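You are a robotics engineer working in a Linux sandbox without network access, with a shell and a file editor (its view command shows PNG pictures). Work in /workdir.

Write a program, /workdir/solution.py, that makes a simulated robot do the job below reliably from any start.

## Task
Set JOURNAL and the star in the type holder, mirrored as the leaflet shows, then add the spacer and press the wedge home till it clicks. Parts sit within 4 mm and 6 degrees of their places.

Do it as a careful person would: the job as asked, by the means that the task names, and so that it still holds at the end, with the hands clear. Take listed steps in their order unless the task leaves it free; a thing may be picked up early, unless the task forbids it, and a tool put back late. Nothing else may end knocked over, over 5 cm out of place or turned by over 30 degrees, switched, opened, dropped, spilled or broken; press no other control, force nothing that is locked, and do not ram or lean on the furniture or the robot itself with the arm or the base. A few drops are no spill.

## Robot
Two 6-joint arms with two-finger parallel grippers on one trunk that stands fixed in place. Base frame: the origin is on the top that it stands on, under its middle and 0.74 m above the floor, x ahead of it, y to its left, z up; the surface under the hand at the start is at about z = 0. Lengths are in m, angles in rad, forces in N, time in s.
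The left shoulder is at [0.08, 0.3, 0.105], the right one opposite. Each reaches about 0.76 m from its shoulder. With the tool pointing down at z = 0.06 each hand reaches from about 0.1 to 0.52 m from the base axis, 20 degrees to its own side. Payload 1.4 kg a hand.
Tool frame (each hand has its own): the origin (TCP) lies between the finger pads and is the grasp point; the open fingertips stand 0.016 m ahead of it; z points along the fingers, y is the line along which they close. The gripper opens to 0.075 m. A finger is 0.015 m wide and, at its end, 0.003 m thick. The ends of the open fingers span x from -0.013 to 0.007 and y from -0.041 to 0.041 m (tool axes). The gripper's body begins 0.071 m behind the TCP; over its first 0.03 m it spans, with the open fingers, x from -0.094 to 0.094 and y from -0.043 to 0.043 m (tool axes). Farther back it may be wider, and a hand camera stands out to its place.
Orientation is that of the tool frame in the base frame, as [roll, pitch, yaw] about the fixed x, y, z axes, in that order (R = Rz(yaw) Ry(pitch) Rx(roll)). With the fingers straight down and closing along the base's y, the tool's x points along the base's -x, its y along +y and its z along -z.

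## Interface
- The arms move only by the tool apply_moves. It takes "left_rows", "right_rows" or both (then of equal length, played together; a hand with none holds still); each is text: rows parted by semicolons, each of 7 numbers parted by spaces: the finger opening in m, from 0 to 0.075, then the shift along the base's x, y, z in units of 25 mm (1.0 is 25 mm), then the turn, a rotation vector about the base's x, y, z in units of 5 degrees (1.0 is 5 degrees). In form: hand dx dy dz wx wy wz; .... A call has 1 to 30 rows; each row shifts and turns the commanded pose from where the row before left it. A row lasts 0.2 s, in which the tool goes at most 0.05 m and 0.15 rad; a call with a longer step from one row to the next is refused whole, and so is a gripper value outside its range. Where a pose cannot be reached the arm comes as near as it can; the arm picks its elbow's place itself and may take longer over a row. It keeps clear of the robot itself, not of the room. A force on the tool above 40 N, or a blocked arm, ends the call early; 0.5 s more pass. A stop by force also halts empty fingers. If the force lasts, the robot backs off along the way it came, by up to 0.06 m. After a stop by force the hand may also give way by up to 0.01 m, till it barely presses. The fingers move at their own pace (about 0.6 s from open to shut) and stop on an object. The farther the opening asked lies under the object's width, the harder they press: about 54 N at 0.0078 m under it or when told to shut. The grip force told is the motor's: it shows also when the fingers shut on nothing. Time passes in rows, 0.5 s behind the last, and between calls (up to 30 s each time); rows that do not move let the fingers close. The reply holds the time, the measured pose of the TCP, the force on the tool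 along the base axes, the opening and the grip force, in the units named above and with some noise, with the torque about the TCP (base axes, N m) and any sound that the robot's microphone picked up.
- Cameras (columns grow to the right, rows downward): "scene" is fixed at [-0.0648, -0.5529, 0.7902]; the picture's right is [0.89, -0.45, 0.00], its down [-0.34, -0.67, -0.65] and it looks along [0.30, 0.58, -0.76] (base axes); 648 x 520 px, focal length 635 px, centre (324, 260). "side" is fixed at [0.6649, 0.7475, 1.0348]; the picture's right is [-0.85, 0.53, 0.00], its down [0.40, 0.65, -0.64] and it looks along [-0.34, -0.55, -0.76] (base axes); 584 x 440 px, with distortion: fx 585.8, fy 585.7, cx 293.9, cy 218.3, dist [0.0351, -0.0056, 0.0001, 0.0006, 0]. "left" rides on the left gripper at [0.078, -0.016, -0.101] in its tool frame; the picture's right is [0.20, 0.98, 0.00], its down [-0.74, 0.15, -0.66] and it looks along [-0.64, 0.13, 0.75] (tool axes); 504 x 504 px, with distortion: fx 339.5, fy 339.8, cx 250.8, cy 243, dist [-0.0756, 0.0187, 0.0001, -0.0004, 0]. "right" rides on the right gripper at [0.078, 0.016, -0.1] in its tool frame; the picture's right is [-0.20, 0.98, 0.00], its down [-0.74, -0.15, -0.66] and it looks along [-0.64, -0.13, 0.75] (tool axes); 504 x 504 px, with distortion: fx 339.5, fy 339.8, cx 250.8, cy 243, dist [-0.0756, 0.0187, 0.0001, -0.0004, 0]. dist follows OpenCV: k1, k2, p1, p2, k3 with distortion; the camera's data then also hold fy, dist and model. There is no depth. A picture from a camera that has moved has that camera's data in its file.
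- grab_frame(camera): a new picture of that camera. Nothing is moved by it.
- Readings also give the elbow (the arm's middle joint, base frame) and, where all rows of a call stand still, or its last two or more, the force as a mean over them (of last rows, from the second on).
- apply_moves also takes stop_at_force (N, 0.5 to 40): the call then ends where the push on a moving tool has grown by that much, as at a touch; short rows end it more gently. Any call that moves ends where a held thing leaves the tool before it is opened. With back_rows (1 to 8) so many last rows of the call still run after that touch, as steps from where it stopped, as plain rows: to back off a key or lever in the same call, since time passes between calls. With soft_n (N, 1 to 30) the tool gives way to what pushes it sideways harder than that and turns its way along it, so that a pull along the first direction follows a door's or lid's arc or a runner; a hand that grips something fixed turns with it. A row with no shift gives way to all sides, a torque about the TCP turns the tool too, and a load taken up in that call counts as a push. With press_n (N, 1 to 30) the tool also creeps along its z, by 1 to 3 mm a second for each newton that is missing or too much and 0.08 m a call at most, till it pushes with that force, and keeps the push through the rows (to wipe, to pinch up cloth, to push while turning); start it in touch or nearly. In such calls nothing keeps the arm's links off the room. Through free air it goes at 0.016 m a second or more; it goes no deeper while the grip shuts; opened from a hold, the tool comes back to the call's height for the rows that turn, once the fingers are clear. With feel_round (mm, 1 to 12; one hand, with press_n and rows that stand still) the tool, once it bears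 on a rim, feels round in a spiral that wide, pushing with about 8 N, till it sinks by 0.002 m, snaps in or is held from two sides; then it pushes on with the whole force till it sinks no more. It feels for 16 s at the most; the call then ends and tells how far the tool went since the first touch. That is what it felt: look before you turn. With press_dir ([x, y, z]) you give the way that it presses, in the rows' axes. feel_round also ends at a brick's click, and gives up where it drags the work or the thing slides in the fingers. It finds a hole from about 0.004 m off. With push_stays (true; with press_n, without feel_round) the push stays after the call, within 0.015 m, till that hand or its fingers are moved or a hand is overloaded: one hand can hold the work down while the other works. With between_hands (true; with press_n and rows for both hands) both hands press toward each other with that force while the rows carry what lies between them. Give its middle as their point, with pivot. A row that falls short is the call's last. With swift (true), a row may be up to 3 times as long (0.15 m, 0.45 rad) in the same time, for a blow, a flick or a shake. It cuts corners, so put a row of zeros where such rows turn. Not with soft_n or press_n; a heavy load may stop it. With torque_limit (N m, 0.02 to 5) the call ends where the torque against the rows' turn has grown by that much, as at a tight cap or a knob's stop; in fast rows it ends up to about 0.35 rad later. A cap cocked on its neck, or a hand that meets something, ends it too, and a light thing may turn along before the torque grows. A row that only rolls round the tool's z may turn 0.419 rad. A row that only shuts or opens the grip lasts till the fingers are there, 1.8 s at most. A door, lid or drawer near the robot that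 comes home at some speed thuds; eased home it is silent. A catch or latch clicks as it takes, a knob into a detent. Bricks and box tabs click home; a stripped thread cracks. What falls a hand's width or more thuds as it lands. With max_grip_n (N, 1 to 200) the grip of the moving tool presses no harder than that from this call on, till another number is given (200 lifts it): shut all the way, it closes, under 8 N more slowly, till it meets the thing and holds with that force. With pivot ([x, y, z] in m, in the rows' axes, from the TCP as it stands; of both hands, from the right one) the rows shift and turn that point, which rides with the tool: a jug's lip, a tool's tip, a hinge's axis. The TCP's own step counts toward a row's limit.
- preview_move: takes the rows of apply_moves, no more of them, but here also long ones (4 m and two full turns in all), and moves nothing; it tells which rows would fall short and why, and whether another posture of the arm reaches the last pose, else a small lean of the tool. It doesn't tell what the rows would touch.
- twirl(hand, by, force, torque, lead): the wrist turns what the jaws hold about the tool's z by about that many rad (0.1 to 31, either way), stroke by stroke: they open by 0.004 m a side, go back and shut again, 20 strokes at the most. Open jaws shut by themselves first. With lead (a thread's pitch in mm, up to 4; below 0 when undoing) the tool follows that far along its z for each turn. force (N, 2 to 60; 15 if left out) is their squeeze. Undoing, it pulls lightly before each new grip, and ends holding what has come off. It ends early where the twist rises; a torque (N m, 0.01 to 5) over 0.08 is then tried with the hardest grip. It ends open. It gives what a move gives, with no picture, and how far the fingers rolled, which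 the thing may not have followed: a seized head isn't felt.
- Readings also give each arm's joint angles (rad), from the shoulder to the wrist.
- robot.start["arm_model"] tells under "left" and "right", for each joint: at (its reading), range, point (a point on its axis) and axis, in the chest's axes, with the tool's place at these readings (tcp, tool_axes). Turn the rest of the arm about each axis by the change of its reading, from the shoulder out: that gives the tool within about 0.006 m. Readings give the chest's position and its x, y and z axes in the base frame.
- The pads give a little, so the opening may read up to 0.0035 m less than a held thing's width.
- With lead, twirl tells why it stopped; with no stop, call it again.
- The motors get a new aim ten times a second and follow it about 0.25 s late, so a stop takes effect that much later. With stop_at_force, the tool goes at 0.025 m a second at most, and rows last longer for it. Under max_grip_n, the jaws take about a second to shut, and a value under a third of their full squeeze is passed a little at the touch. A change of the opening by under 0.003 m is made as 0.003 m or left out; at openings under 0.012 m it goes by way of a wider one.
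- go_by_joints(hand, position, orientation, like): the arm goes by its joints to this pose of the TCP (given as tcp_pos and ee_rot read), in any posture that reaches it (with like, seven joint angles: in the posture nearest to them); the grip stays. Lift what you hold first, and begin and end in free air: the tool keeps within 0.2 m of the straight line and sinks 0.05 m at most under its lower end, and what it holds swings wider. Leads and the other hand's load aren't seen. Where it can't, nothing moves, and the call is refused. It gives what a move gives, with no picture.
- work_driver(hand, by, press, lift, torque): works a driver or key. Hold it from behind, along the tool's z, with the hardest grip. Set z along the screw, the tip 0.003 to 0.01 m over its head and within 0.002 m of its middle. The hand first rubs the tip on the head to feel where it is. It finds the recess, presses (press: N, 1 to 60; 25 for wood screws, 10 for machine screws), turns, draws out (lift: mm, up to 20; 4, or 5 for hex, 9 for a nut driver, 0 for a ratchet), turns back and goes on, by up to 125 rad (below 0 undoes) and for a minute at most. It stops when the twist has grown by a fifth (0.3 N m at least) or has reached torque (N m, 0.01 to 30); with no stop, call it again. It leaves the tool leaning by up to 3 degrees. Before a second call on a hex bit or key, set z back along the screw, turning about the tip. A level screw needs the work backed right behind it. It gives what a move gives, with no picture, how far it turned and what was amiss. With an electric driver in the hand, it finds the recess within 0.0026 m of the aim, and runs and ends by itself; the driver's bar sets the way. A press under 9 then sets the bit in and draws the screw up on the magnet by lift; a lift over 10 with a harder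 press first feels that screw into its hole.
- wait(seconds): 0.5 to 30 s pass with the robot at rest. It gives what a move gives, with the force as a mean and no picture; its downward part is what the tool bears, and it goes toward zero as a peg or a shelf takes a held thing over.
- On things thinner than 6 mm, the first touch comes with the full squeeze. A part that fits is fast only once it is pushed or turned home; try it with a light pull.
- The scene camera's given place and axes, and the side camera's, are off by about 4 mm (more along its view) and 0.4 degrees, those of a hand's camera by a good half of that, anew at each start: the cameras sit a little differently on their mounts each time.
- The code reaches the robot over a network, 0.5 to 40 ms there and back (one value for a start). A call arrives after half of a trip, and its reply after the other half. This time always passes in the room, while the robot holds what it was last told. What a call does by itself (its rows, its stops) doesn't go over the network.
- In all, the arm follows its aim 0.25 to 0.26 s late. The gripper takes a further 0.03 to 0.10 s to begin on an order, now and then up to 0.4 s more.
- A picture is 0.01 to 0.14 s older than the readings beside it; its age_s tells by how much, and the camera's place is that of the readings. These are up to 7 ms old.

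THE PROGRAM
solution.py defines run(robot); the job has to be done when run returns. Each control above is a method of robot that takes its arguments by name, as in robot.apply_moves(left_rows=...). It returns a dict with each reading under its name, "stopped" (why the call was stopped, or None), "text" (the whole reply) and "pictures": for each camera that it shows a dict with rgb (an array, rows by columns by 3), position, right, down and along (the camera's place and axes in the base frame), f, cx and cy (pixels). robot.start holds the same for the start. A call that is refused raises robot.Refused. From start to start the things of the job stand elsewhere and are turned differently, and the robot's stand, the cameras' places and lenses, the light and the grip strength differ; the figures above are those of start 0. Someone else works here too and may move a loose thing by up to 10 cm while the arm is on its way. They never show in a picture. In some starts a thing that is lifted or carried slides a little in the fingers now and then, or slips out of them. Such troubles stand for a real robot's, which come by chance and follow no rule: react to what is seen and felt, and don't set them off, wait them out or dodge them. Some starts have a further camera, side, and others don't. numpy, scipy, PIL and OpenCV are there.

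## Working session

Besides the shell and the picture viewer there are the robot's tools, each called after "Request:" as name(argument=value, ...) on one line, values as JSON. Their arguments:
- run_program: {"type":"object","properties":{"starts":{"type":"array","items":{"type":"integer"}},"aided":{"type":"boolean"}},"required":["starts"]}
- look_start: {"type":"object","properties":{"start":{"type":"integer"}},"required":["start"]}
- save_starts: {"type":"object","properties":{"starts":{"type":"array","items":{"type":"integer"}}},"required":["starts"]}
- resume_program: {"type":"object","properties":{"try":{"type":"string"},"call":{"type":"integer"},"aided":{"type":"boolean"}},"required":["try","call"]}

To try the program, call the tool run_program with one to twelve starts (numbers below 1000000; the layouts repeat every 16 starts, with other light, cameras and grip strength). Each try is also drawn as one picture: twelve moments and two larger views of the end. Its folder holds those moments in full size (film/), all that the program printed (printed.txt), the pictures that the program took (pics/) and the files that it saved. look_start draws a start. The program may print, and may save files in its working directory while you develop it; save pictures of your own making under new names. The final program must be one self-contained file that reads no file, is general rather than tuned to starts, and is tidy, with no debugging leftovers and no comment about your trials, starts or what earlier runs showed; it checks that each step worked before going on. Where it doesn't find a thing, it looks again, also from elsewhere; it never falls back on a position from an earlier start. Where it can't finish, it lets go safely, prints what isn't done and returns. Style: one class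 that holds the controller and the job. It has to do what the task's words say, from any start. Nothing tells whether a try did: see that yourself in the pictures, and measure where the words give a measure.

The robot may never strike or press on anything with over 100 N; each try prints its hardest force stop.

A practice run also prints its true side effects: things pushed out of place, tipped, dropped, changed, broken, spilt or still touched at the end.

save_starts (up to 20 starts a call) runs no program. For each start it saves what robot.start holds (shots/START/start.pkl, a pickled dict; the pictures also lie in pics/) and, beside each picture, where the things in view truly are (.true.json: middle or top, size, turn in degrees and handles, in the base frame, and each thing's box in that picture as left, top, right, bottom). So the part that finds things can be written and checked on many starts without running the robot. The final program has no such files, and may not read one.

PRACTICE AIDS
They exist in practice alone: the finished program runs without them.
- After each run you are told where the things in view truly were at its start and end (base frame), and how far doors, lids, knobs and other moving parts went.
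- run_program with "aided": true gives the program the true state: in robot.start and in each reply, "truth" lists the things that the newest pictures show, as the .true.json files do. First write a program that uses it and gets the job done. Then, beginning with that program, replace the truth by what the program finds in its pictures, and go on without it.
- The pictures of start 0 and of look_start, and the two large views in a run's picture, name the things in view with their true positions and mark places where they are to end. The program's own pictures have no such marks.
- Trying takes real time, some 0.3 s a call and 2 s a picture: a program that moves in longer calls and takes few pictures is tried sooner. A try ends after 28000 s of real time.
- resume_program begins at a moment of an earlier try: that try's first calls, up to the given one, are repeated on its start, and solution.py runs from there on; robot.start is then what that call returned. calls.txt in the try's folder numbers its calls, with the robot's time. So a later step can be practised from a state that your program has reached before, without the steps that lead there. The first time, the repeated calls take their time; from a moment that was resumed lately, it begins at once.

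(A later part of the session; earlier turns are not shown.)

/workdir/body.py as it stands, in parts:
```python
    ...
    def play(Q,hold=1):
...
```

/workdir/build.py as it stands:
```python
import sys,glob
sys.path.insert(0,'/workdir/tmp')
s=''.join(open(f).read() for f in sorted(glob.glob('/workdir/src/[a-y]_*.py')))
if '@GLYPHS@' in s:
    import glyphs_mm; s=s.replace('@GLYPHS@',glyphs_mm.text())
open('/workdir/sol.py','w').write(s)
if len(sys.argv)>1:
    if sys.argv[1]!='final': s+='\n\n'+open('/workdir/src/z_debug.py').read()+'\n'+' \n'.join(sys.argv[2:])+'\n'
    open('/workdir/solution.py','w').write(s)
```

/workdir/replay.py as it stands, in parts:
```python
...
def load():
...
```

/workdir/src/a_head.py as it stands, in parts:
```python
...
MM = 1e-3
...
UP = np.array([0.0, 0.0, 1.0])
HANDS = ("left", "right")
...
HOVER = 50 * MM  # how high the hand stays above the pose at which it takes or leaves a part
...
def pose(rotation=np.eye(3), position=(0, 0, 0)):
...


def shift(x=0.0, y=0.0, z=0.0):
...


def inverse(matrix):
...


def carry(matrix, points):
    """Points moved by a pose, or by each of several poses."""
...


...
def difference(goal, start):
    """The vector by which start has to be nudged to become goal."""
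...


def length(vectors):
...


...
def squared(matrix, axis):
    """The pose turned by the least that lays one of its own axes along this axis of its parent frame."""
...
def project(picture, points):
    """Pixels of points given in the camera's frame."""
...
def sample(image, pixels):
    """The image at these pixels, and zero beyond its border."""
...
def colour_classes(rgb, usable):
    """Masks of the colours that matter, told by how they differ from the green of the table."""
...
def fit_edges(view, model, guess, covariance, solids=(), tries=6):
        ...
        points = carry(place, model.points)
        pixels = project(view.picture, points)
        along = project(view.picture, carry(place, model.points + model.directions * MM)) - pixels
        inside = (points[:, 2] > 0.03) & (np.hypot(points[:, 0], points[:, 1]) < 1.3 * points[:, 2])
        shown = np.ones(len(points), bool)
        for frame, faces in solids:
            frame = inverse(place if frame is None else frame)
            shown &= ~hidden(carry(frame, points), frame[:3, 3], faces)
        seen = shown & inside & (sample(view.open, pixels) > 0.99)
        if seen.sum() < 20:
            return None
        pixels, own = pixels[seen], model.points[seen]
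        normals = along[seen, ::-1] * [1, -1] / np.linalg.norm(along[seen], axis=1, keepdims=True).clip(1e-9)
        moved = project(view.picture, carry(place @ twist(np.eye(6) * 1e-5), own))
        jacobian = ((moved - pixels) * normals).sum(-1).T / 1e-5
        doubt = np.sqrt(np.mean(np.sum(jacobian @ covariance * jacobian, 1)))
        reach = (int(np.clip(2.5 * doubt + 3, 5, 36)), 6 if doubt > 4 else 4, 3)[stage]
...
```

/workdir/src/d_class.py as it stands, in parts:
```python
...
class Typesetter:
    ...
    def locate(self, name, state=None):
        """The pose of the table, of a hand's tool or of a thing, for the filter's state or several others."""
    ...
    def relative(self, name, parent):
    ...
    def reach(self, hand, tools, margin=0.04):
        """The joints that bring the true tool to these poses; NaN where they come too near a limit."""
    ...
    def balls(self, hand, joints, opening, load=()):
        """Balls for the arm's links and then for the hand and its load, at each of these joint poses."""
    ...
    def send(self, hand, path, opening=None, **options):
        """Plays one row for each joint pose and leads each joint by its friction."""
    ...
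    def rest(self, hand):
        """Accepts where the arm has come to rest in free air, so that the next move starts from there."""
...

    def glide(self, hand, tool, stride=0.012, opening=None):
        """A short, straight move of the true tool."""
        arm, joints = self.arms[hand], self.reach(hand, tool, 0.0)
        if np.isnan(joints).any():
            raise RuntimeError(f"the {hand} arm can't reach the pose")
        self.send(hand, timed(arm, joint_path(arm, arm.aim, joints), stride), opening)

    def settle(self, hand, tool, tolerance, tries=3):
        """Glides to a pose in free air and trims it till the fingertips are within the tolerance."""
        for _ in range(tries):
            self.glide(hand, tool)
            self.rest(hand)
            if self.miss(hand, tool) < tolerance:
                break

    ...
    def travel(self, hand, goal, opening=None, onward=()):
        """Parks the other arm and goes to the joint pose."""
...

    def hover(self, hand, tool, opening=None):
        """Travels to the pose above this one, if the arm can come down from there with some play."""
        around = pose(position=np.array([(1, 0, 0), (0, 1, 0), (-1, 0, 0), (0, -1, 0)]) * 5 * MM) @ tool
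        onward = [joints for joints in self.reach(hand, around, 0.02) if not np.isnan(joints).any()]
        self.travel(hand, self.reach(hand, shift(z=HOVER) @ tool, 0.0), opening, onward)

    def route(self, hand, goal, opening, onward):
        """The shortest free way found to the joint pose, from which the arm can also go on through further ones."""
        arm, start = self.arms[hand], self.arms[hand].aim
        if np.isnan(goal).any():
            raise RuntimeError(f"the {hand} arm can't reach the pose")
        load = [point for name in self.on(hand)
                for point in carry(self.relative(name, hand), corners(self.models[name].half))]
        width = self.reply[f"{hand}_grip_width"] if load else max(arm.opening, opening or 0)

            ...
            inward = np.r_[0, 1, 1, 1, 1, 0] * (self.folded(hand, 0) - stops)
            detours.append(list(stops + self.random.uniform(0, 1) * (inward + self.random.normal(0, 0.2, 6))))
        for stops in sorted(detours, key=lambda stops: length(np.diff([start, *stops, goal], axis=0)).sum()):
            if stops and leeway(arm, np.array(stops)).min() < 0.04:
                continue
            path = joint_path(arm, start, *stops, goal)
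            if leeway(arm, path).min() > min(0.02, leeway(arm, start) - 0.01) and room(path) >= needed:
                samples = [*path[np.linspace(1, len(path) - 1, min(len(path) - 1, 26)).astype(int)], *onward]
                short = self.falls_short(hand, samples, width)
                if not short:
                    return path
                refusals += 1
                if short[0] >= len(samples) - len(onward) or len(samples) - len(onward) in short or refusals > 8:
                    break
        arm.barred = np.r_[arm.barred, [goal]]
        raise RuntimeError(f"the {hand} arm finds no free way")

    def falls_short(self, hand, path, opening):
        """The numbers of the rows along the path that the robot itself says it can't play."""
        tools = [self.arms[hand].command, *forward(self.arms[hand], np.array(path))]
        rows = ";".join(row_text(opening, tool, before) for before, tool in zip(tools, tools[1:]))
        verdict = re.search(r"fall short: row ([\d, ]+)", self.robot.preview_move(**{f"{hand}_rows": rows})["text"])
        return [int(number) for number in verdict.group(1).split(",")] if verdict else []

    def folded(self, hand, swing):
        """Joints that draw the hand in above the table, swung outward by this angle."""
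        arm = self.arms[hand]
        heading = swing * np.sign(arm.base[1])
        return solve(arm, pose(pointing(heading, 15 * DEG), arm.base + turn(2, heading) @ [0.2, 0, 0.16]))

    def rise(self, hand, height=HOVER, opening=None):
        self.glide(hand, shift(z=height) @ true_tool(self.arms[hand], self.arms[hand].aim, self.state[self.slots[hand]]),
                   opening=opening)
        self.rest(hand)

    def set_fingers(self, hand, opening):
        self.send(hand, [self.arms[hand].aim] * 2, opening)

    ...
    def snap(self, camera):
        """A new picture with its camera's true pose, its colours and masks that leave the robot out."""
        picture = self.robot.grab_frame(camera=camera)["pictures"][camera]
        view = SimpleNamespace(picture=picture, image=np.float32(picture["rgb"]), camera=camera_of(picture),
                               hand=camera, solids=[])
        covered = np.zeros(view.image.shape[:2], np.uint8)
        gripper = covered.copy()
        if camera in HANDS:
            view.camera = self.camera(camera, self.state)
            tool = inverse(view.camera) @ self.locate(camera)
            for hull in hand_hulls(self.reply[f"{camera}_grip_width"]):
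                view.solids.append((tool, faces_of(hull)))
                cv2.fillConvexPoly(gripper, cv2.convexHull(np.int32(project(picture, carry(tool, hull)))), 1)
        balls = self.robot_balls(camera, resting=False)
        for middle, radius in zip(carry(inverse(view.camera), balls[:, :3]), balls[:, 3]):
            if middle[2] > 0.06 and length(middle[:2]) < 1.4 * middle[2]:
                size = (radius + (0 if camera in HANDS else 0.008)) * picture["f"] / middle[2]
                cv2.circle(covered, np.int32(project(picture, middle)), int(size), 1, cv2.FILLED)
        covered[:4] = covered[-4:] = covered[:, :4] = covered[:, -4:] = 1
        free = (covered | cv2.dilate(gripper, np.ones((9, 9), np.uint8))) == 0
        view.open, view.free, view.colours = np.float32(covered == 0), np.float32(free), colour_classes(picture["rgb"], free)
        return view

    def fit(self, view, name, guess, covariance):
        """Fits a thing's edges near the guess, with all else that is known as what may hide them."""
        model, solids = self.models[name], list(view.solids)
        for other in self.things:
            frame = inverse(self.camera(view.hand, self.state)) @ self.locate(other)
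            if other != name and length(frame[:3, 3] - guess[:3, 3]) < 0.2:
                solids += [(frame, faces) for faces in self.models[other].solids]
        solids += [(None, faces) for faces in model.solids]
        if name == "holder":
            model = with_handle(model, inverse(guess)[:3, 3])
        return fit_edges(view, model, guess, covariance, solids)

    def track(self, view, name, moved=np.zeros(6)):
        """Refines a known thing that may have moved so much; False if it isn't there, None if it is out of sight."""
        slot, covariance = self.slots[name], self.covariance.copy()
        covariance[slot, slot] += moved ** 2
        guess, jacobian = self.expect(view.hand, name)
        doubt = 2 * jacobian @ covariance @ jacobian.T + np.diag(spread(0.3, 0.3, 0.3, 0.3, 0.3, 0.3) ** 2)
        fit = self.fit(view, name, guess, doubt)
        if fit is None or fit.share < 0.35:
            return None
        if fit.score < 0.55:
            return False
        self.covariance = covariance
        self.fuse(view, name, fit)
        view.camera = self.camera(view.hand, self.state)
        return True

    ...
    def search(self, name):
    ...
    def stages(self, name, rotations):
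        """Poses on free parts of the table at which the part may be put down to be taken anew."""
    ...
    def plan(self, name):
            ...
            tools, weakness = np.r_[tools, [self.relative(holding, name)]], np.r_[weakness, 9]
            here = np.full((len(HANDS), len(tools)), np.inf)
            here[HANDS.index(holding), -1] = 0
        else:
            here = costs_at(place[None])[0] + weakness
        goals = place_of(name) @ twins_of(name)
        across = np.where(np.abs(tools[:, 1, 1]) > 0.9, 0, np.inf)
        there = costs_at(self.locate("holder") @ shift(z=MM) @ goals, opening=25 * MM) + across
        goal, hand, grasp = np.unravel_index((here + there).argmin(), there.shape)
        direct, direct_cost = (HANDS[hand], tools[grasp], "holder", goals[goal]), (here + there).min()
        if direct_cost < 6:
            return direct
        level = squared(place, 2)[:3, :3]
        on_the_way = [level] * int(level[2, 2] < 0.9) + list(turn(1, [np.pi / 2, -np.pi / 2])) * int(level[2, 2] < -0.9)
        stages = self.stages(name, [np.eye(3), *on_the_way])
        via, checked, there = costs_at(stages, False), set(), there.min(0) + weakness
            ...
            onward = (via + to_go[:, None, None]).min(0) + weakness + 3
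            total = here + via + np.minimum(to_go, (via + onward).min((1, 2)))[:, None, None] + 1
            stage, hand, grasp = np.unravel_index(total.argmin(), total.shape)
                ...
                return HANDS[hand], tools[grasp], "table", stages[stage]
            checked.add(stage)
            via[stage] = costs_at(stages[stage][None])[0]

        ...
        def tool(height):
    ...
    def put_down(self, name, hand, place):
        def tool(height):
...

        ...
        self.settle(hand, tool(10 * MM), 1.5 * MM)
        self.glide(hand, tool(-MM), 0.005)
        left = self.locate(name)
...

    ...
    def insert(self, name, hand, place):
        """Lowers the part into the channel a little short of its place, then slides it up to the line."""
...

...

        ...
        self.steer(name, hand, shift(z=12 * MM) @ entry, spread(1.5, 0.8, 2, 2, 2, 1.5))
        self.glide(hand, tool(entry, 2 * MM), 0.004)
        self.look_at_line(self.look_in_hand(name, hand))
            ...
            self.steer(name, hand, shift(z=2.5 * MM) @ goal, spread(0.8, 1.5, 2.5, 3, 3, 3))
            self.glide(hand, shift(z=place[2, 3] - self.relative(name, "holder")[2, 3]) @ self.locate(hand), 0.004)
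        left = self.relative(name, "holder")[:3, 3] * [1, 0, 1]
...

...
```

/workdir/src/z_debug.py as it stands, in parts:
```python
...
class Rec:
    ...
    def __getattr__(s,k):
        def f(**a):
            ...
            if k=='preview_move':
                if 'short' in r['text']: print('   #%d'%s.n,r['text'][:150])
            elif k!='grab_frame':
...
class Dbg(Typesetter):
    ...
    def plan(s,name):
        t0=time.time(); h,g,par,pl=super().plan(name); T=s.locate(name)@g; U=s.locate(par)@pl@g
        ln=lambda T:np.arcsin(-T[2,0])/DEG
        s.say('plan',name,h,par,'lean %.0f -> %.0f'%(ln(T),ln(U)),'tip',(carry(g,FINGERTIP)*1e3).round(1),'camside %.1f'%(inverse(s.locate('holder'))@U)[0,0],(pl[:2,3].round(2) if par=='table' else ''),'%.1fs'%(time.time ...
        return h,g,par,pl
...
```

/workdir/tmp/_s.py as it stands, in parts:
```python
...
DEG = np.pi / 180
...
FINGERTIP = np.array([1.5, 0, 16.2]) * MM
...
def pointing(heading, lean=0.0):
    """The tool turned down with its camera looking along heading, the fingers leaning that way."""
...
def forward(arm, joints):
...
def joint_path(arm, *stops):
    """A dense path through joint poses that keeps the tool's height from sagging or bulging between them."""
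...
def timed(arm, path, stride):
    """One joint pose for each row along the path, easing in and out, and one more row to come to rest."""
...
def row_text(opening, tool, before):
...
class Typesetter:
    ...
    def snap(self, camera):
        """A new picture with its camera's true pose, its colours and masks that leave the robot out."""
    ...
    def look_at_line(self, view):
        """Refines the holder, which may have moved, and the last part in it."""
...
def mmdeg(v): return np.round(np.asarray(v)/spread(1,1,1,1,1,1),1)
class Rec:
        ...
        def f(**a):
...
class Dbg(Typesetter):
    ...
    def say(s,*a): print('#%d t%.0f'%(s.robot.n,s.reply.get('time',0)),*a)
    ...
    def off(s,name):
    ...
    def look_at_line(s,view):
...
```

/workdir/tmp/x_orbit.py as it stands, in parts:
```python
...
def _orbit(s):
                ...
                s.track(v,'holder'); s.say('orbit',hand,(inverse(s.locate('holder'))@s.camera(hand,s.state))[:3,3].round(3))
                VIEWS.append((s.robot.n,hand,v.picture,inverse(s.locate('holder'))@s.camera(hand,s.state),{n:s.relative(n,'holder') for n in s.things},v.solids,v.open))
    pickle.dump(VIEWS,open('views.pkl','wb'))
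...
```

View /workdir/tmp/m.png

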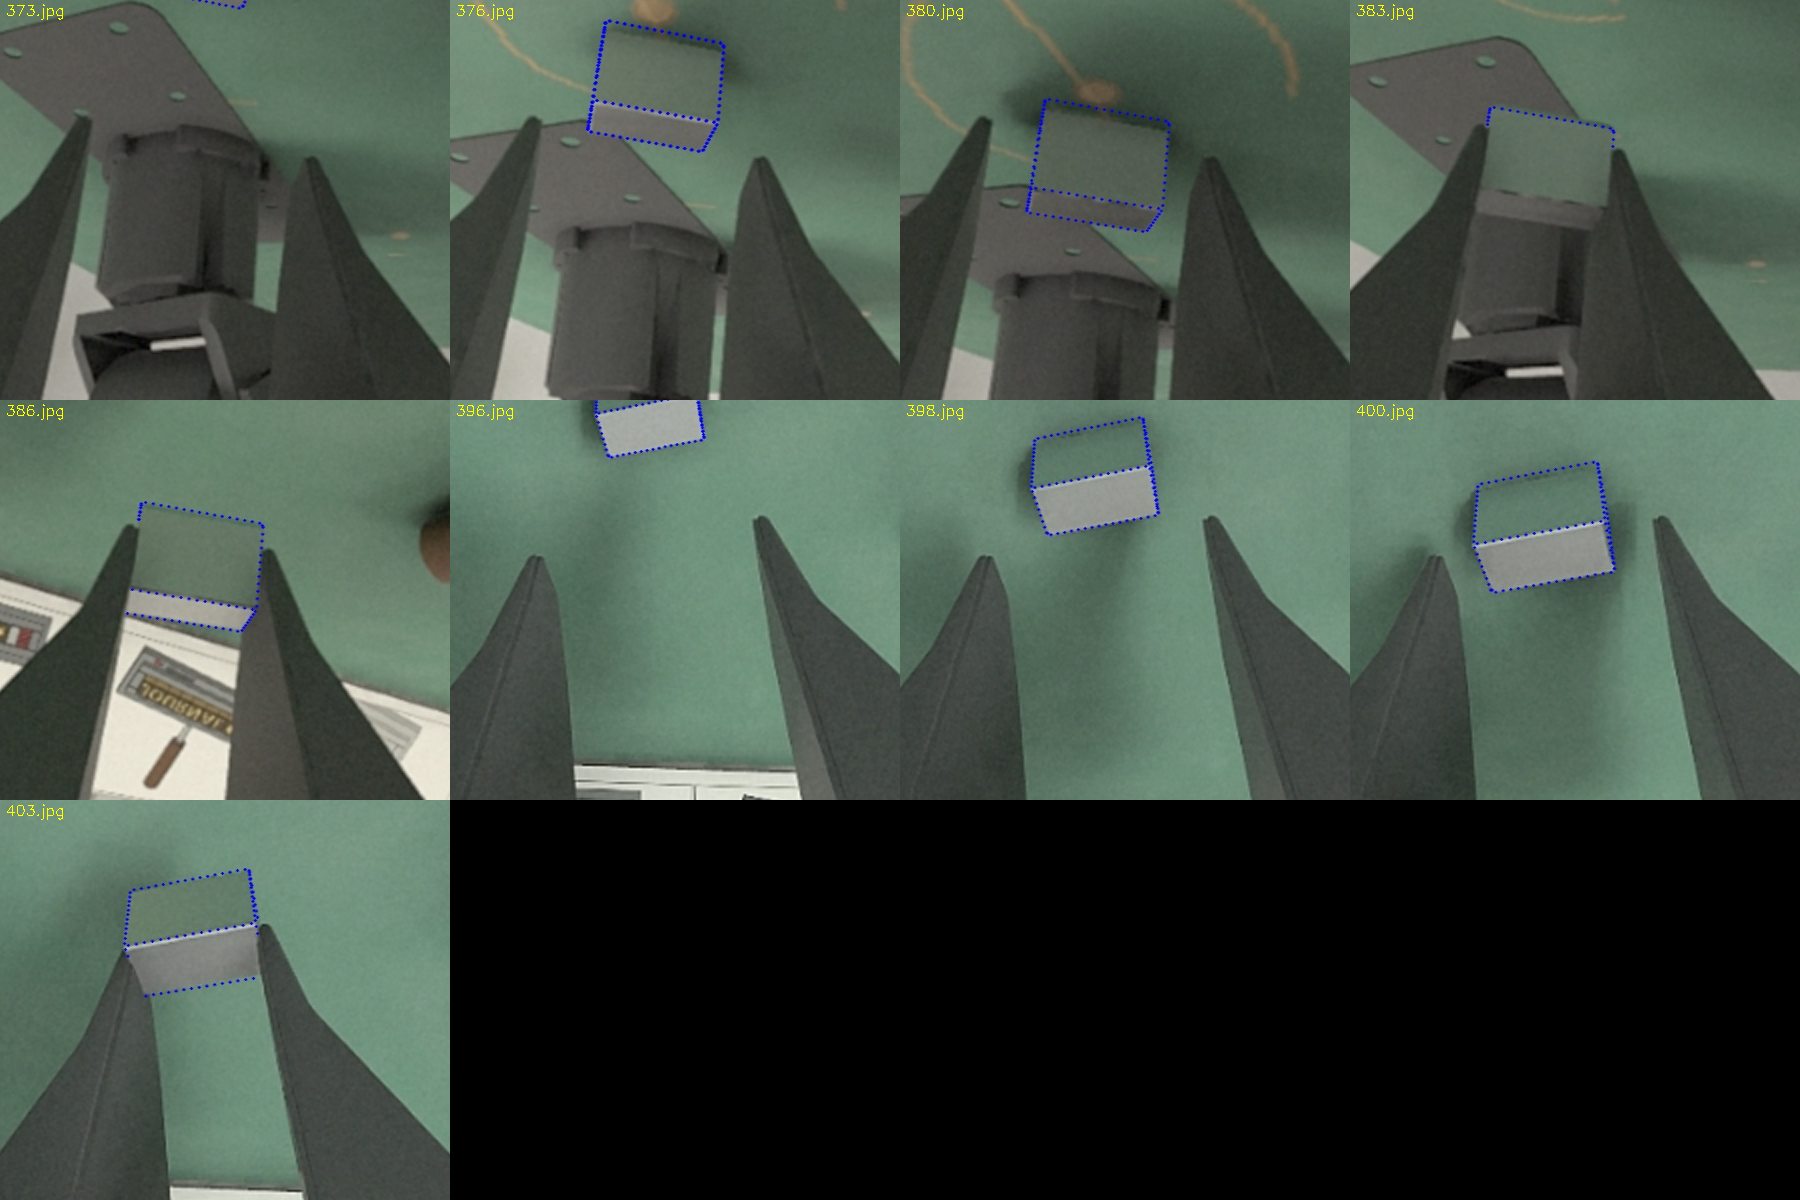

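```bash
cd /workdir && cat > tmp/ed.py <<'E'
class Ed:
    def __init__(s,f): s.f='/workdir/src/'+f; s.s=open(s.f).read()
    def rep(s,a,b,n=1):
        assert s.s.count(a)==n,(a,s.s.count(a)); s.s=s.s.replace(a,b)
    def between(s,a,b,new):
        assert s.s.count(a)==1,(a,s.s.count(a)); i=s.s.index(a); j=s.s.index(b,i) if b else len(s.s); s.s=s.s[:i]+new+s.s[j:]
    def __enter__(s): return s
    def __exit__(s,t,*a):
        if t is None: open(s.f,'w').write(s.s)
E
python3 - <<'E'
import sys; sys.path.insert(0,'tmp')
from ed import Ed
with Ed('d_class.py') as e:
    e.between('        covered = np.zeros(view.image','        if camera in HANDS:','''        gripper, view.depth = np.zeros(view.image.shape[:2], np.uint8), np.full(view.image.shape[:2], 9, "f4")
''')
    e.between('        for middle, radius in zip(carry(inverse(view.camera), balls','    def fit(self','''        middles = carry(inverse(view.camera), balls[:, :3])
        for middle, radius in sorted(zip(middles, balls[:, 3]), key=lambda ball: -ball[0][2]):
            if middle[2] > 0.06 and length(middle[:2]) < 1.4 * middle[2]:
                size = (radius + (0 if camera in HANDS else 0.008)) * picture["f"] / middle[2]
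                cv2.circle(view.depth, np.int32(project(picture, middle)), int(size), middle[2], cv2.FILLED)
        view.depth[:4] = view.depth[-4:] = view.depth[:, :4] = view.depth[:, -4:] = 0
        free = (view.depth > 8) & (cv2.dilate(gripper, np.ones((9, 9), np.uint8)) == 0)
        view.free, view.colours = np.float32(free), colour_classes(picture["rgb"], free)
        return view

''')
    e.rep("if fit.score < 0.55:",'if fit.score < (0.45 if name == "spacer" else 0.55):')
    e.between('    def hover(self','    def route(self','''    def above(self, hand, tool, height):
        """The joints for a pose this high above the given one, or somewhat less where a limit is in the way."""
        joints = self.reach(hand, pose(position=np.outer(np.linspace(1, 0.5, 6), height * UP)) @ tool, 0.0)
        return joints[np.isnan(joints[:, 0]).argmin()]

    def hover(self, hand, tool, opening=None):
        """Travels to above the pose, if the arm can come down from there with some play."""
        around = pose(position=np.array([(1, 0, 0), (0, 1, 0), (-1, 0, 0), (0, -1, 0)]) * 5 * MM) @ tool
        onward = [joints for joints in self.reach(hand, around, 0.02) if not np.isnan(joints).any()]
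        self.travel(hand, self.above(hand, tool, HOVER), opening, onward)

''')
    e.between('    def glide(self','    def settle(self','''    def glide(self, hand, joints, stride=0.012):
        """A short move with no regard to what is in the way."""
        arm = self.arms[hand]
        if np.isnan(joints).any():
            raise RuntimeError(f"the {hand} arm can't reach the pose")
        self.send(hand, timed(arm, joint_path(arm, arm.aim, joints), stride))
        self.rest(hand)

''')
    e.rep('''            self.glide(hand, tool)
            self.rest(hand)
''','''            self.glide(hand, self.reach(hand, tool, 0.0))
''')
    e.between('    def rise(self','    def set_fingers','''    def rise(self, hand, height=HOVER):
        self.glide(hand, self.above(hand, self.locate(hand), height))

    def lower(self, hand, tool):
        self.glide(hand, self.reach(hand, tool, 0.0), 0.004)

''')
    e.rep("self.glide(hand, tool(-MM), 0.005)","self.lower(hand, tool(-MM))")
    e.rep("self.glide(hand, tool(entry, 2 * MM), 0.004)","self.lower(hand, tool(entry, 2 * MM))")
    e.rep('''self.glide(hand, shift(z=place[2, 3] - self.relative(name, "holder")[2, 3]) @ self.locate(hand), 0.004)''','''self.lower(hand, shift(z=place[2, 3] - self.relative(name, "holder")[2, 3]) @ self.locate(hand))''')
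    e.between('    def falls_short(','    def folded(','''    def preview(self, hand, path, opening):
        """What the robot itself says against rows along the path, and the numbers of those that fall short."""
        tools = [self.arms[hand].command, *forward(self.arms[hand], np.array(path))]
        rows = ";".join(row_text(opening, tool, before) for before, tool in zip(tools, tools[1:]))
        text = self.robot.preview_move(**{f"{hand}_rows": rows})["text"]
        short = re.search(r"fall short: row ([\\d, ]+)", text)
        return text, [int(number) for number in short.group(1).split(",")] if short else []

    def meets_body(self, hand, tool):
        """Whether the robot's own body is in the way of this pose or of the one above it; if so, bars it."""
        arm = self.arms[hand]
        for joints in self.reach(hand, np.array([tool, shift(z=HOVER) @ tool]), 0.0):
            if np.isnan(joints).any():
                return True
            text, _ = self.preview(hand, [joints], 0.045)
            if "robot's body" in text and "no clear posture" in text:
                arm.barred = np.r_[arm.barred, [joints]]
                return True
        return False

''')
    e.rep("short = self.falls_short(hand, samples, width)","_, short = self.preview(hand, samples, width)")
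    e.between('        goal, hand, grasp = np.unravel_index((here','        level = squared(place','''
        def best(onward, targets):
            """The cheapest first move that the robot's body allows, with its cost and its target's number."""
            while True:
                total = here + onward
                target, hand, grasp = np.unravel_index(total.argmin(), total.shape)
                similar = length(difference(tools, tools[grasp]) * [10, 10, 10, 1, 1, 1]) < 0.1
                if np.isfinite(total.min()) and holding not in HANDS and self.meets_body(HANDS[hand], place @ tools[grasp]):
                    here[hand, similar] = np.inf
                elif np.isfinite(total.min()) and self.meets_body(HANDS[hand], targets[target] @ tools[grasp]):
                    onward[target, hand, similar] = np.inf
                else:
                    return total.min(), target, HANDS[hand], tools[grasp]

        direct_cost, goal, *grip = best(there, self.locate("holder") @ goals)
        direct = *grip, "holder", goals[goal]
        if direct_cost < 6:
            return direct
''')
    e.between('            total = here + via + np.min','            checked.add','''            cost, stage, *grip = best(via + np.minimum(to_go, (via + onward).min((1, 2)))[:, None, None] + 1, stages)
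            if cost >= direct_cost:
                if np.isinf(direct_cost):
                    raise RuntimeError("no grasp brings it to the holder")
                return direct
            if stage in checked:
                return *grip, "table", stages[stage]
''')
with Ed('a_head.py') as e:
    e.rep("(sample(view.open, pixels) > 0.99)","(sample(view.depth, pixels) > points[:, 2])")
with Ed('z_debug.py') as e:
    e.rep("print('   #%d'%s.n,r['text'][:150])","print('   #%d'%s.n,r['text'][:150]) if Dbg.V>1 else 0")
    e.rep("t0=time.time(); h,g,par,pl","t0=time.time(); n0=s.robot.n; h,g,par,pl")
    e.rep("'%.1fs'%(time.time()-t0))","'%.1fs'%(time.time()-t0),s.robot.n-n0)")
E
sed -i 's/v.solids,v.open/v.solids,v.depth/' tmp/x_orbit.py; sed -i 's/open=op/depth=op/' tmp/tri.py tmp/tri2.py; ls runs/013_start0/ck; python3 build.py dbg "Dbg.V=1" "Dbg.DRAW=True" "Dbg.RESUME=('013_start0',355)"
```

```text
124.pkl
162.pkl
188.pkl
224.pkl
282.pkl
320.pkl
355.pkl
403.pkl
66.pkl
96.pkl
```

Request:
resume_program(try="013_start0", call=355, aided=true)

```text
start 0: the program ran to its end; ended at 523 s after 341 calls; force stops 0; side effects: none; picture: runs/014_start0/film.png
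truly, at the start (base frame, m): type holder middle [0.257, 0.054, 0.012], turned -92.0 degrees; brass letter middle [0.274, -0.348, 0.012], turned 154.0 degrees; brass letter middle [0.395, -0.204, 0.012], turned -131.0 degrees; brass letter middle [0.097, 0.151, 0.012], turned -86.0 degrees; brass letter middle [0.27, -0.106, 0.012], turned -58.0 degrees; brass letter middle [0.231, 0.29, 0.012], turned -155.0 degrees; brass letter middle [0.414, 0.325, 0.012], turned 175.0 degrees; brass letter middle [0.396, 0.077, 0.012], turned -102.0 degrees; brass star middle [0.207, 0.226, 0.012], turned 34.0 degrees; silver spacer middle [0.121, -0.18, 0.01], turned -124.0 degrees; red wedge middle [0.291, -0.281, 0.008], turned -13.0 degrees; leaflet middle [0.604, 0.085, 0.133], turned -84.0 degrees
truly, at the end (base frame, m): type holder middle [0.257, 0.054, 0.012], turned -92.0 degrees; brass letter middle [0.195, -0.033, 0.026], turned -92.0 degrees; brass letter middle [0.196, -0.015, 0.026], turned -92.0 degrees; brass letter middle [0.196, 0.007, 0.026], turned -92.0 degrees; brass letter middle [0.197, 0.026, 0.026], turned -92.0 degrees; brass letter middle [0.198, 0.047, 0.026], turned 88.0 degrees; brass letter middle [0.199, 0.069, 0.026], turned -92.0 degrees; brass letter middle [0.2, 0.089, 0.026], turned -92.0 degrees; brass star middle [0.2, 0.11, 0.026], turned -92.0 degrees; silver spacer middle [0.201, 0.129, 0.024], turned 88.0 degrees; red wedge middle [0.202, 0.144, 0.03], turned 87.0 degrees; leaflet middle [0.604, 0.085, 0.133], turned -84.0 degrees
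#451 t363 plan spacer left table lean 30 -> 30 tip [0.5 0.  0.9] camside 0.4 [ 0.33 -0.06] 17.8s 96
#473 t395 plan spacer right holder lean 8 -> 7 tip [ 3.6  0.  -3. ] camside 1.0  1.9s 4
spacer: the right arm finds no free way
#491 t413 plan spacer right table lean 7 -> 5 tip [ 3.3  0.1 -1.4] camside 0.5 [ 0.18 -0.15] 8.2s 4
#502 t427 plan spacer right holder lean 8 -> 7 tip [ 3.6  0.  -3. ] camside 1.0  1.9s 4
#515 t439   in hand spacer [-1.   0.  -0.9 -0.  -2.8  0.2] w 0.0243 43.2
#515 t439   held spacer [ 0.2  0.7 35.8 -0.1  0.3 -0.7] F [0.5, 1.7, 1.0]
#518 t442   in hand spacer [-1.  -0.  -0.9 -0.  -3.   0.2] w 0.0243 43.0
#518 t442   held spacer [-4.3 -0.2 26.4 -0.1  0.   0.1] F [0.6, 1.0, -0.6]
#521 t444   held spacer [-4.4 -0.2 12.8 -0.  -0.4  0.1] F [0.0, -0.6, -0.8]
#523 t446   held spacer [-3.5 -0.2  2.5  0.2 -0.5  0.1] F [-1.6, -2.1, -0.4]
#526 t449   held spacer [ 0.4 -0.2  1.6  0.1  0.1  0. ] F [-0.8, 0.0, -0.7]
#530 t453 SET spacer [ 1.  -0.3  1.   0.6  0.1 -0.1]
#638 t453 plan wedge right table lean -0 -> 0 tip [1. 4. 0.] camside 0.9 [ 0.33 -0.12] 18.3s 108
#665 t483 plan wedge left holder lean 53 -> -38 tip [-1.5  0.   2. ] camside 0.8  5.9s 8
#686 t515   held wedge [-3.1 -0.3 52.9  0.9  0.4 -0.3] F [0.7, -0.2, 0.7]
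#688 t517   held wedge [-2.2  0.6 28.3 -0.1 -0.3  0.6] F [1.4, 2.1, -0.5]
#690 t518   held wedge [-0.8 -0.5 12.6 -0.1 -0.4  0.1] F [-0.2, 0.3, 0.5]
#692 t520   held wedge [ 0.6  0.1  3.9  0.3 -0.9  0.2] F [0.3, 0.5, 2.0]
#695 t523 SET wedge [-0.1 -0.   4.   0.1  1.6 -0.2]
TRUTH J [-1, 0, 0] y0 t0 | O [0, 0, 0] y0 t0 | U [0, 0, 0] y0 t0 | R [1, 0, 0] y0 t0 | N [0, 0, 0] y-180 t0 | A [1, 1, 0] y0 t0 | L [1, 1, 0] y0 t0 | star [1, 0, 0] y0 t0 | spacer [1, 0, 1] y-180 t0 | wedge [1, 1, 1] y179 t0
calls 696 real 157
```

```bash
cd /workdir/runs/014_start0/ov && python3 - <<'E'
import cv2,glob,numpy as np
fs=[f for f in sorted(glob.glob('*.jpg')) if int(f[:3]) in (515,521,526,530) or int(f[:3])>640]
ims=[cv2.putText(cv2.imread(f)[200:650,280:730].copy(),f,(5,15),0,.5,(0,255,255)) for f in fs][:20]
while len(ims)%5: ims.append(ims[0]*0)
cv2.imwrite('/workdir/tmp/m.png',cv2.resize(np.vstack([np.hstack(ims[i:i+5]) for i in range(0,len(ims),5)]),None,fx=.85,fy=.85,interpolation=cv2.INTER_AREA))
import pickle
S,L,st=pickle.load(open('../log.pkl','rb'))
print([(n,round(float(sc),2),round(float(r)*100,1)) for n,k,p,sc,o,r,d in st if k in('spacer','wedge')])
print([t for t in L[-1][2]['truth'] if 'wedge' in t['name'] or 'spacer' in t['name']])
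E
```

```text
[(454, 0.59, -2.1), (456, 0.54, -0.7), (458, 0.56, -1.4), (461, 0.62, 1.3), (464, 0.73, 1.2), (478, 0.74, 0.2), (480, 0.74, -0.4), (484, 0.72, -0.0), (487, 0.65, 0.6), (494, 0.56, 0.3), (505, 0.76, -0.5), (507, 0.75, -1.2), (509, 0.73, -0.5), (512, 0.58, -0.9), (515, 0.66, -0.2), (518, 0.7, -0.1), (521, 0.81, -0.5), (523, 0.92, -0.9), (526, 0.93, -1.2), (530, 0.94, -1.3), (641, 0.76, -1.6), (643, 0.71, -1.5), (647, 0.65, -1.8), (650, 0.8, -1.3), (653, 0.83, -1.0), (670, 0.71, -1.1), (672, 0.64, 0.2), (676, 0.62, 0.5), (680, 0.57, 0.6), (683, 0.62, 0.2), (686, 0.7, 0.0), (686, 0.95, -0.3), (688, 0.7, 0.2), (688, 0.92, 0.1), (690, 0.66, 0.2), (690, 0.94, 0.1), (692, 0.72, 0.2), (692, 0.94, -0.3), (695, 0.78, -0.2)]
[{'name': 'silver spacer', 'centre': [0.201, 0.129, 0.024], 'size': [0.013, 0.025, 0.019], 'yaw': 88.0, 'tilt': 0, 'foot_top_z': [0.014, 0.033]}, {'name': 'red wedge', 'centre': [0.202, 0.144, 0.03], 'size': [0.016, 0.025, 0.03], 'yaw': 87.0, 'tilt': 0, 'foot_top_z': [0.015, 0.045]}]
```

View /workdir/tmp/m.png

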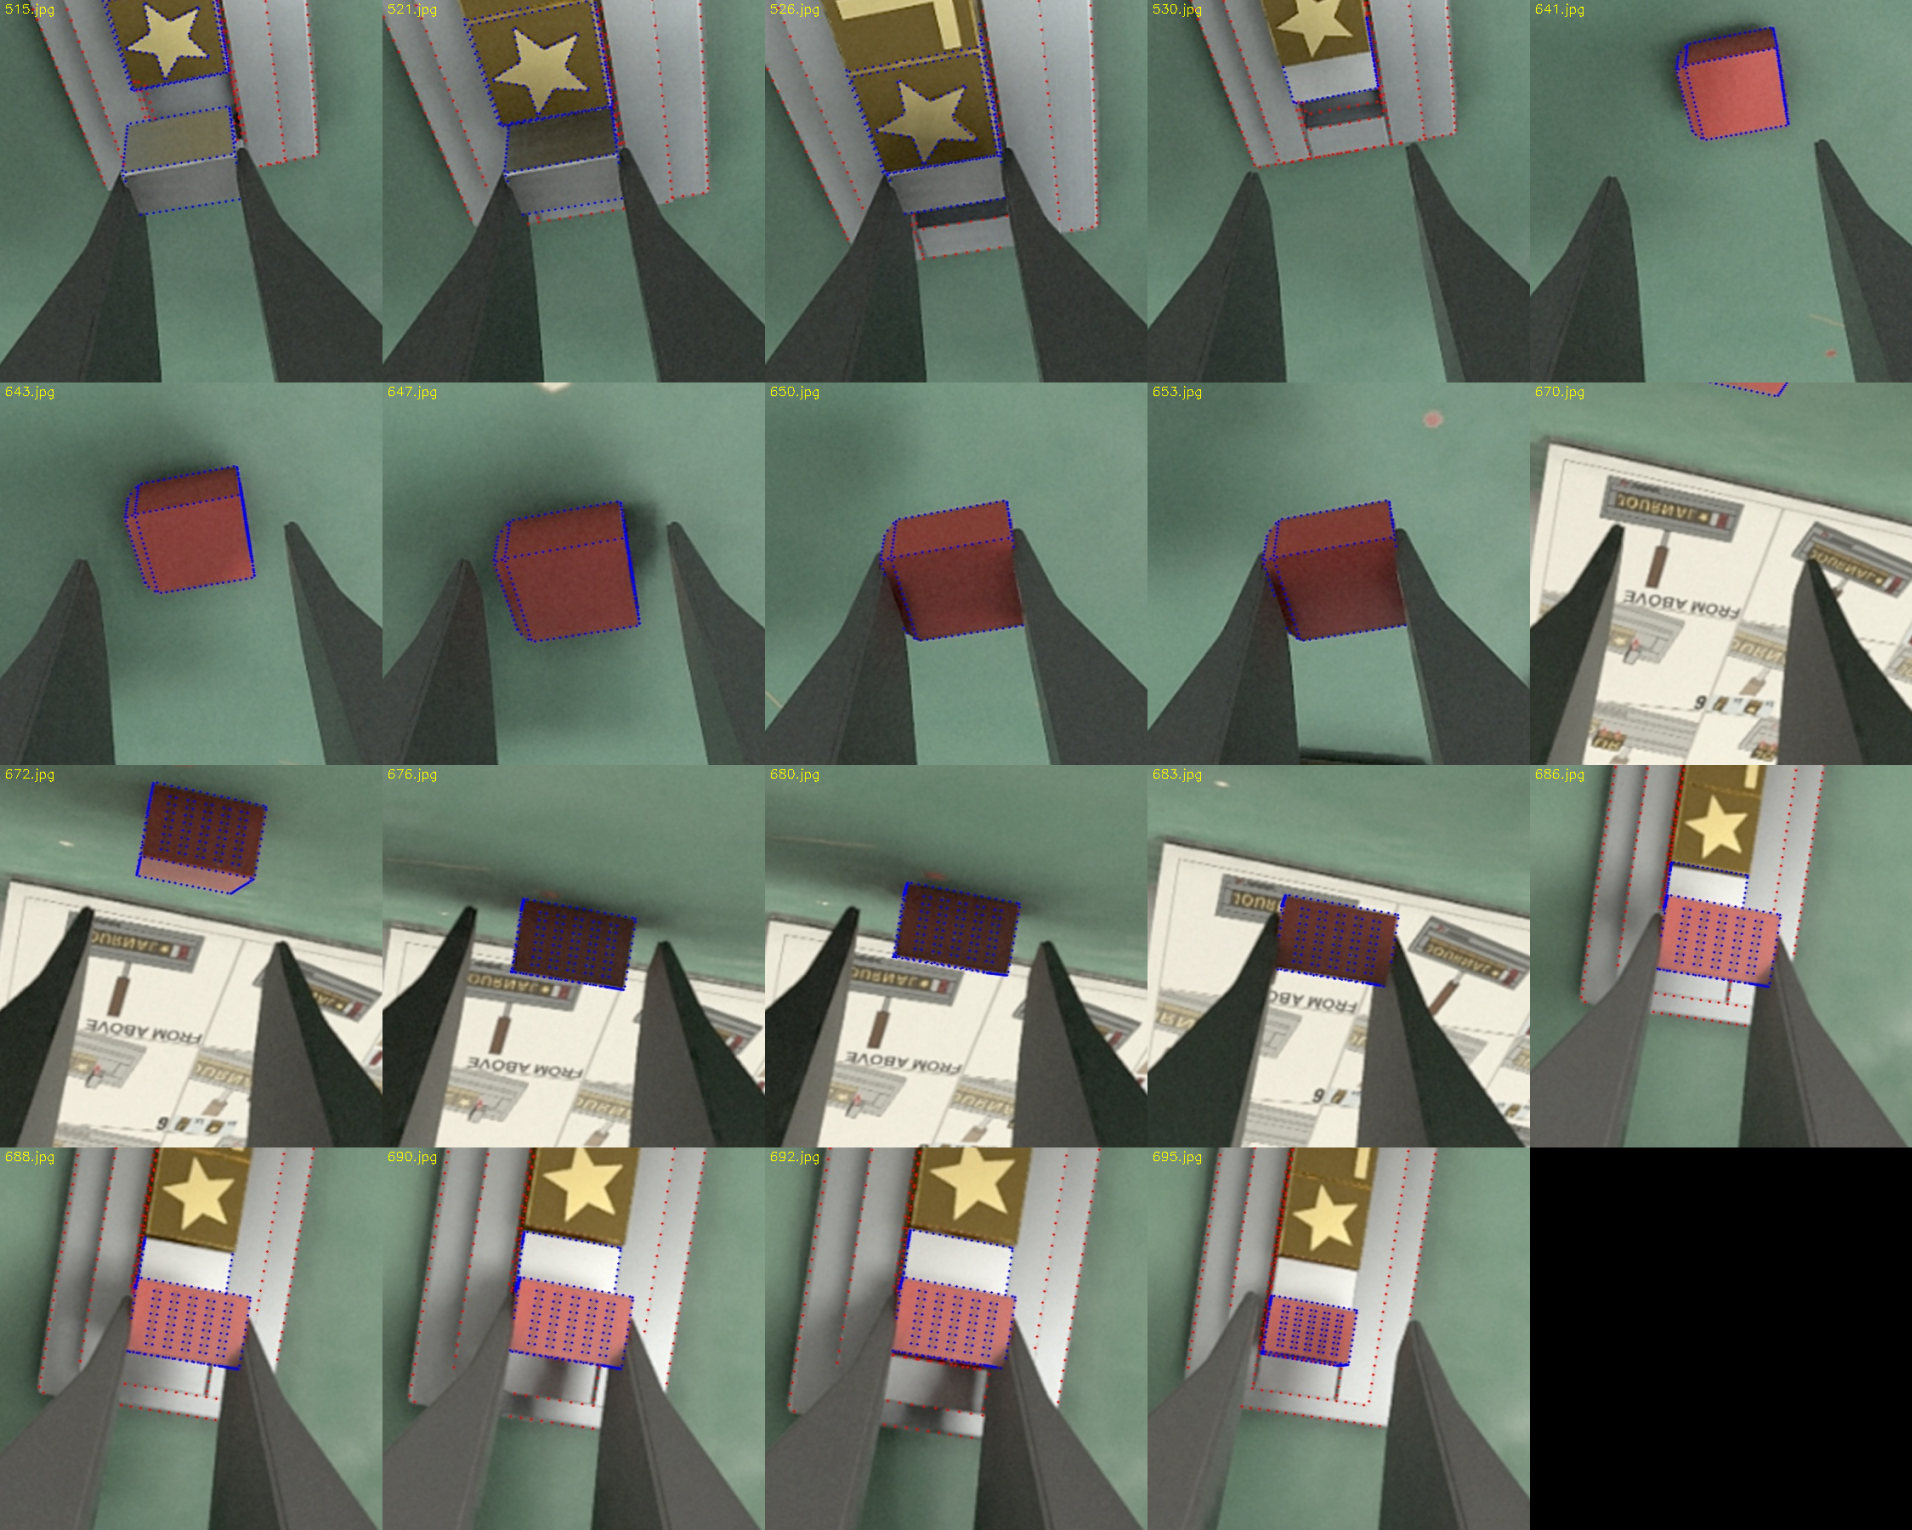

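View /workdir/runs/014_start0/film.png

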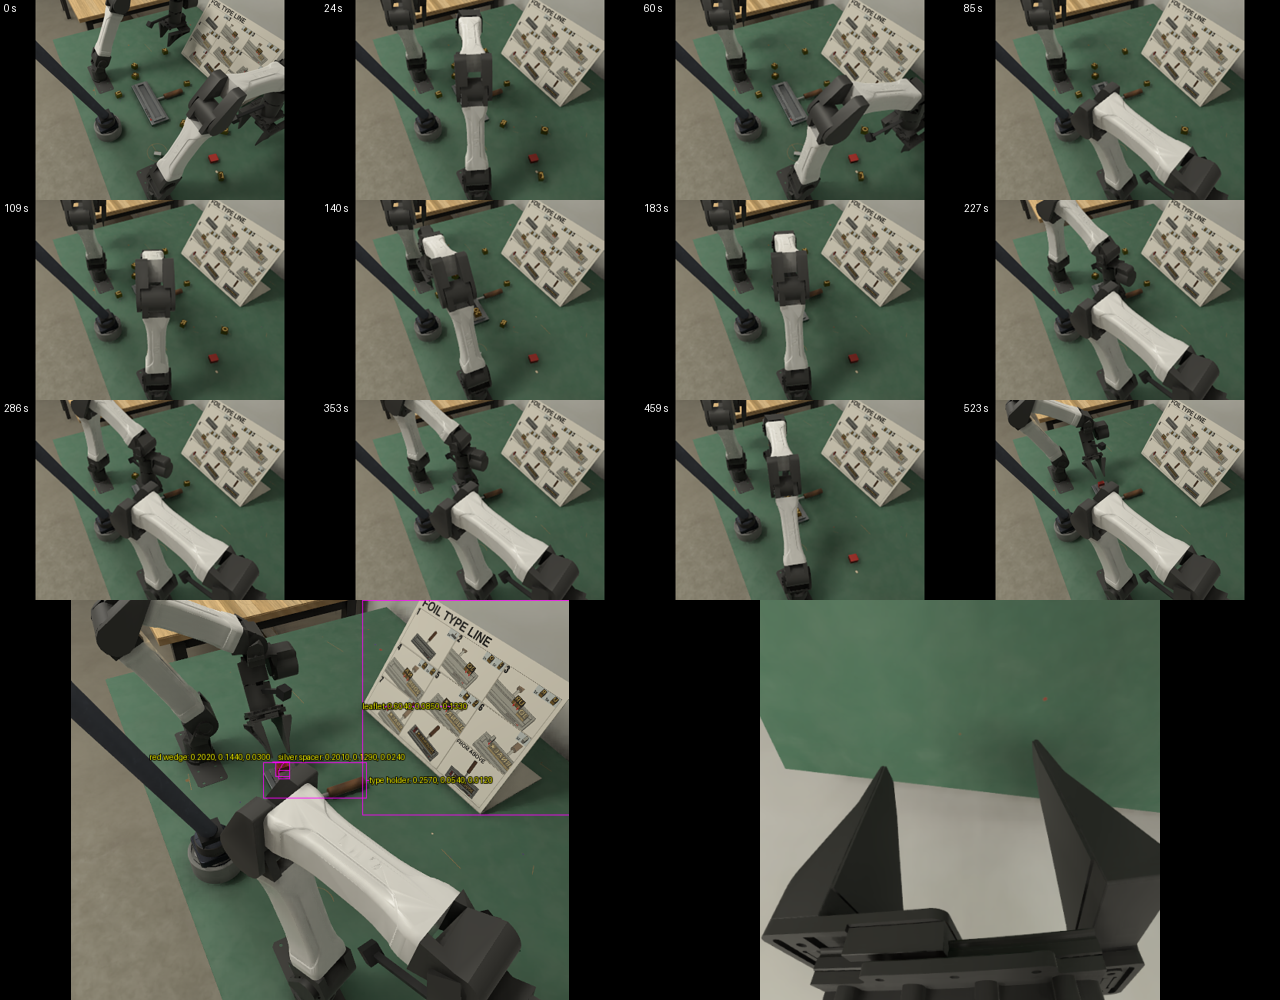

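```bash
cd /workdir && head -2 runs/014_start0/calls.txt; tail -2 runs/014_start0/calls.txt; ls runs/014_start0/ck; cat > tmp/x_press.py <<'E'
def _w(s):
    name='wedge'
    top=lambda: carry(s.locate(name),[0,0,s.models[name].half[2]])
    hand='left'; arm=s.arms[hand]; d=top()-arm.base; R=pointing(np.arctan2(d[1],d[0]),LEAN*DEG)
    tool=lambda h: pose(R,top()+h*UP)@shift(*-FINGERTIP)
    s.hover(hand,tool(0),0.0)
    for h in (30,10,4):
        s.settle(hand,tool(h*MM),MM); v=s.snap(hand); s.look_at_line(v); s.say(h,s.off(name),s.off('spacer'))
    s.lower(hand,tool(-3*MM)); s.say(s.reply['text'])
    for n in (8,16,24,30):
        s.send(hand,[arm.aim]*12,press_n=n,press_dir=[0,0,-1]); s.say(n,[l for l in s.reply['text'].split('\n') if not l.startswith(('right','chest'))],list(s.reply))
        s.say('tip',mmdeg(difference(s.locate(hand)@shift(*FINGERTIP),tool(0)@shift(*FINGERTIP))))
        r=s.robot.grab_frame(camera='left'); print([t for t in r['truth'] if 'wedge' in t['name'] or 'holder' in t['name']])
    s.rest(hand); s.say(arm.bias/DEG); s.rise(hand); s.look_at_line(s.snap(hand)); s.say(s.off(name))
Dbg.work=_w; LEAN=10
E
python3 build.py dbg "Dbg.V=1" "Dbg.DRAW=True" "Dbg.RESUME=('014_start0',695)" "$(cat tmp/x_press.py)"
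```

```text
1 2.0 s apply_moves
2 3.2 s apply_moves
695 523.3 s grab_frame
696 523.4 s grab_frame
355.pkl
530.pkl
695.pkl
```

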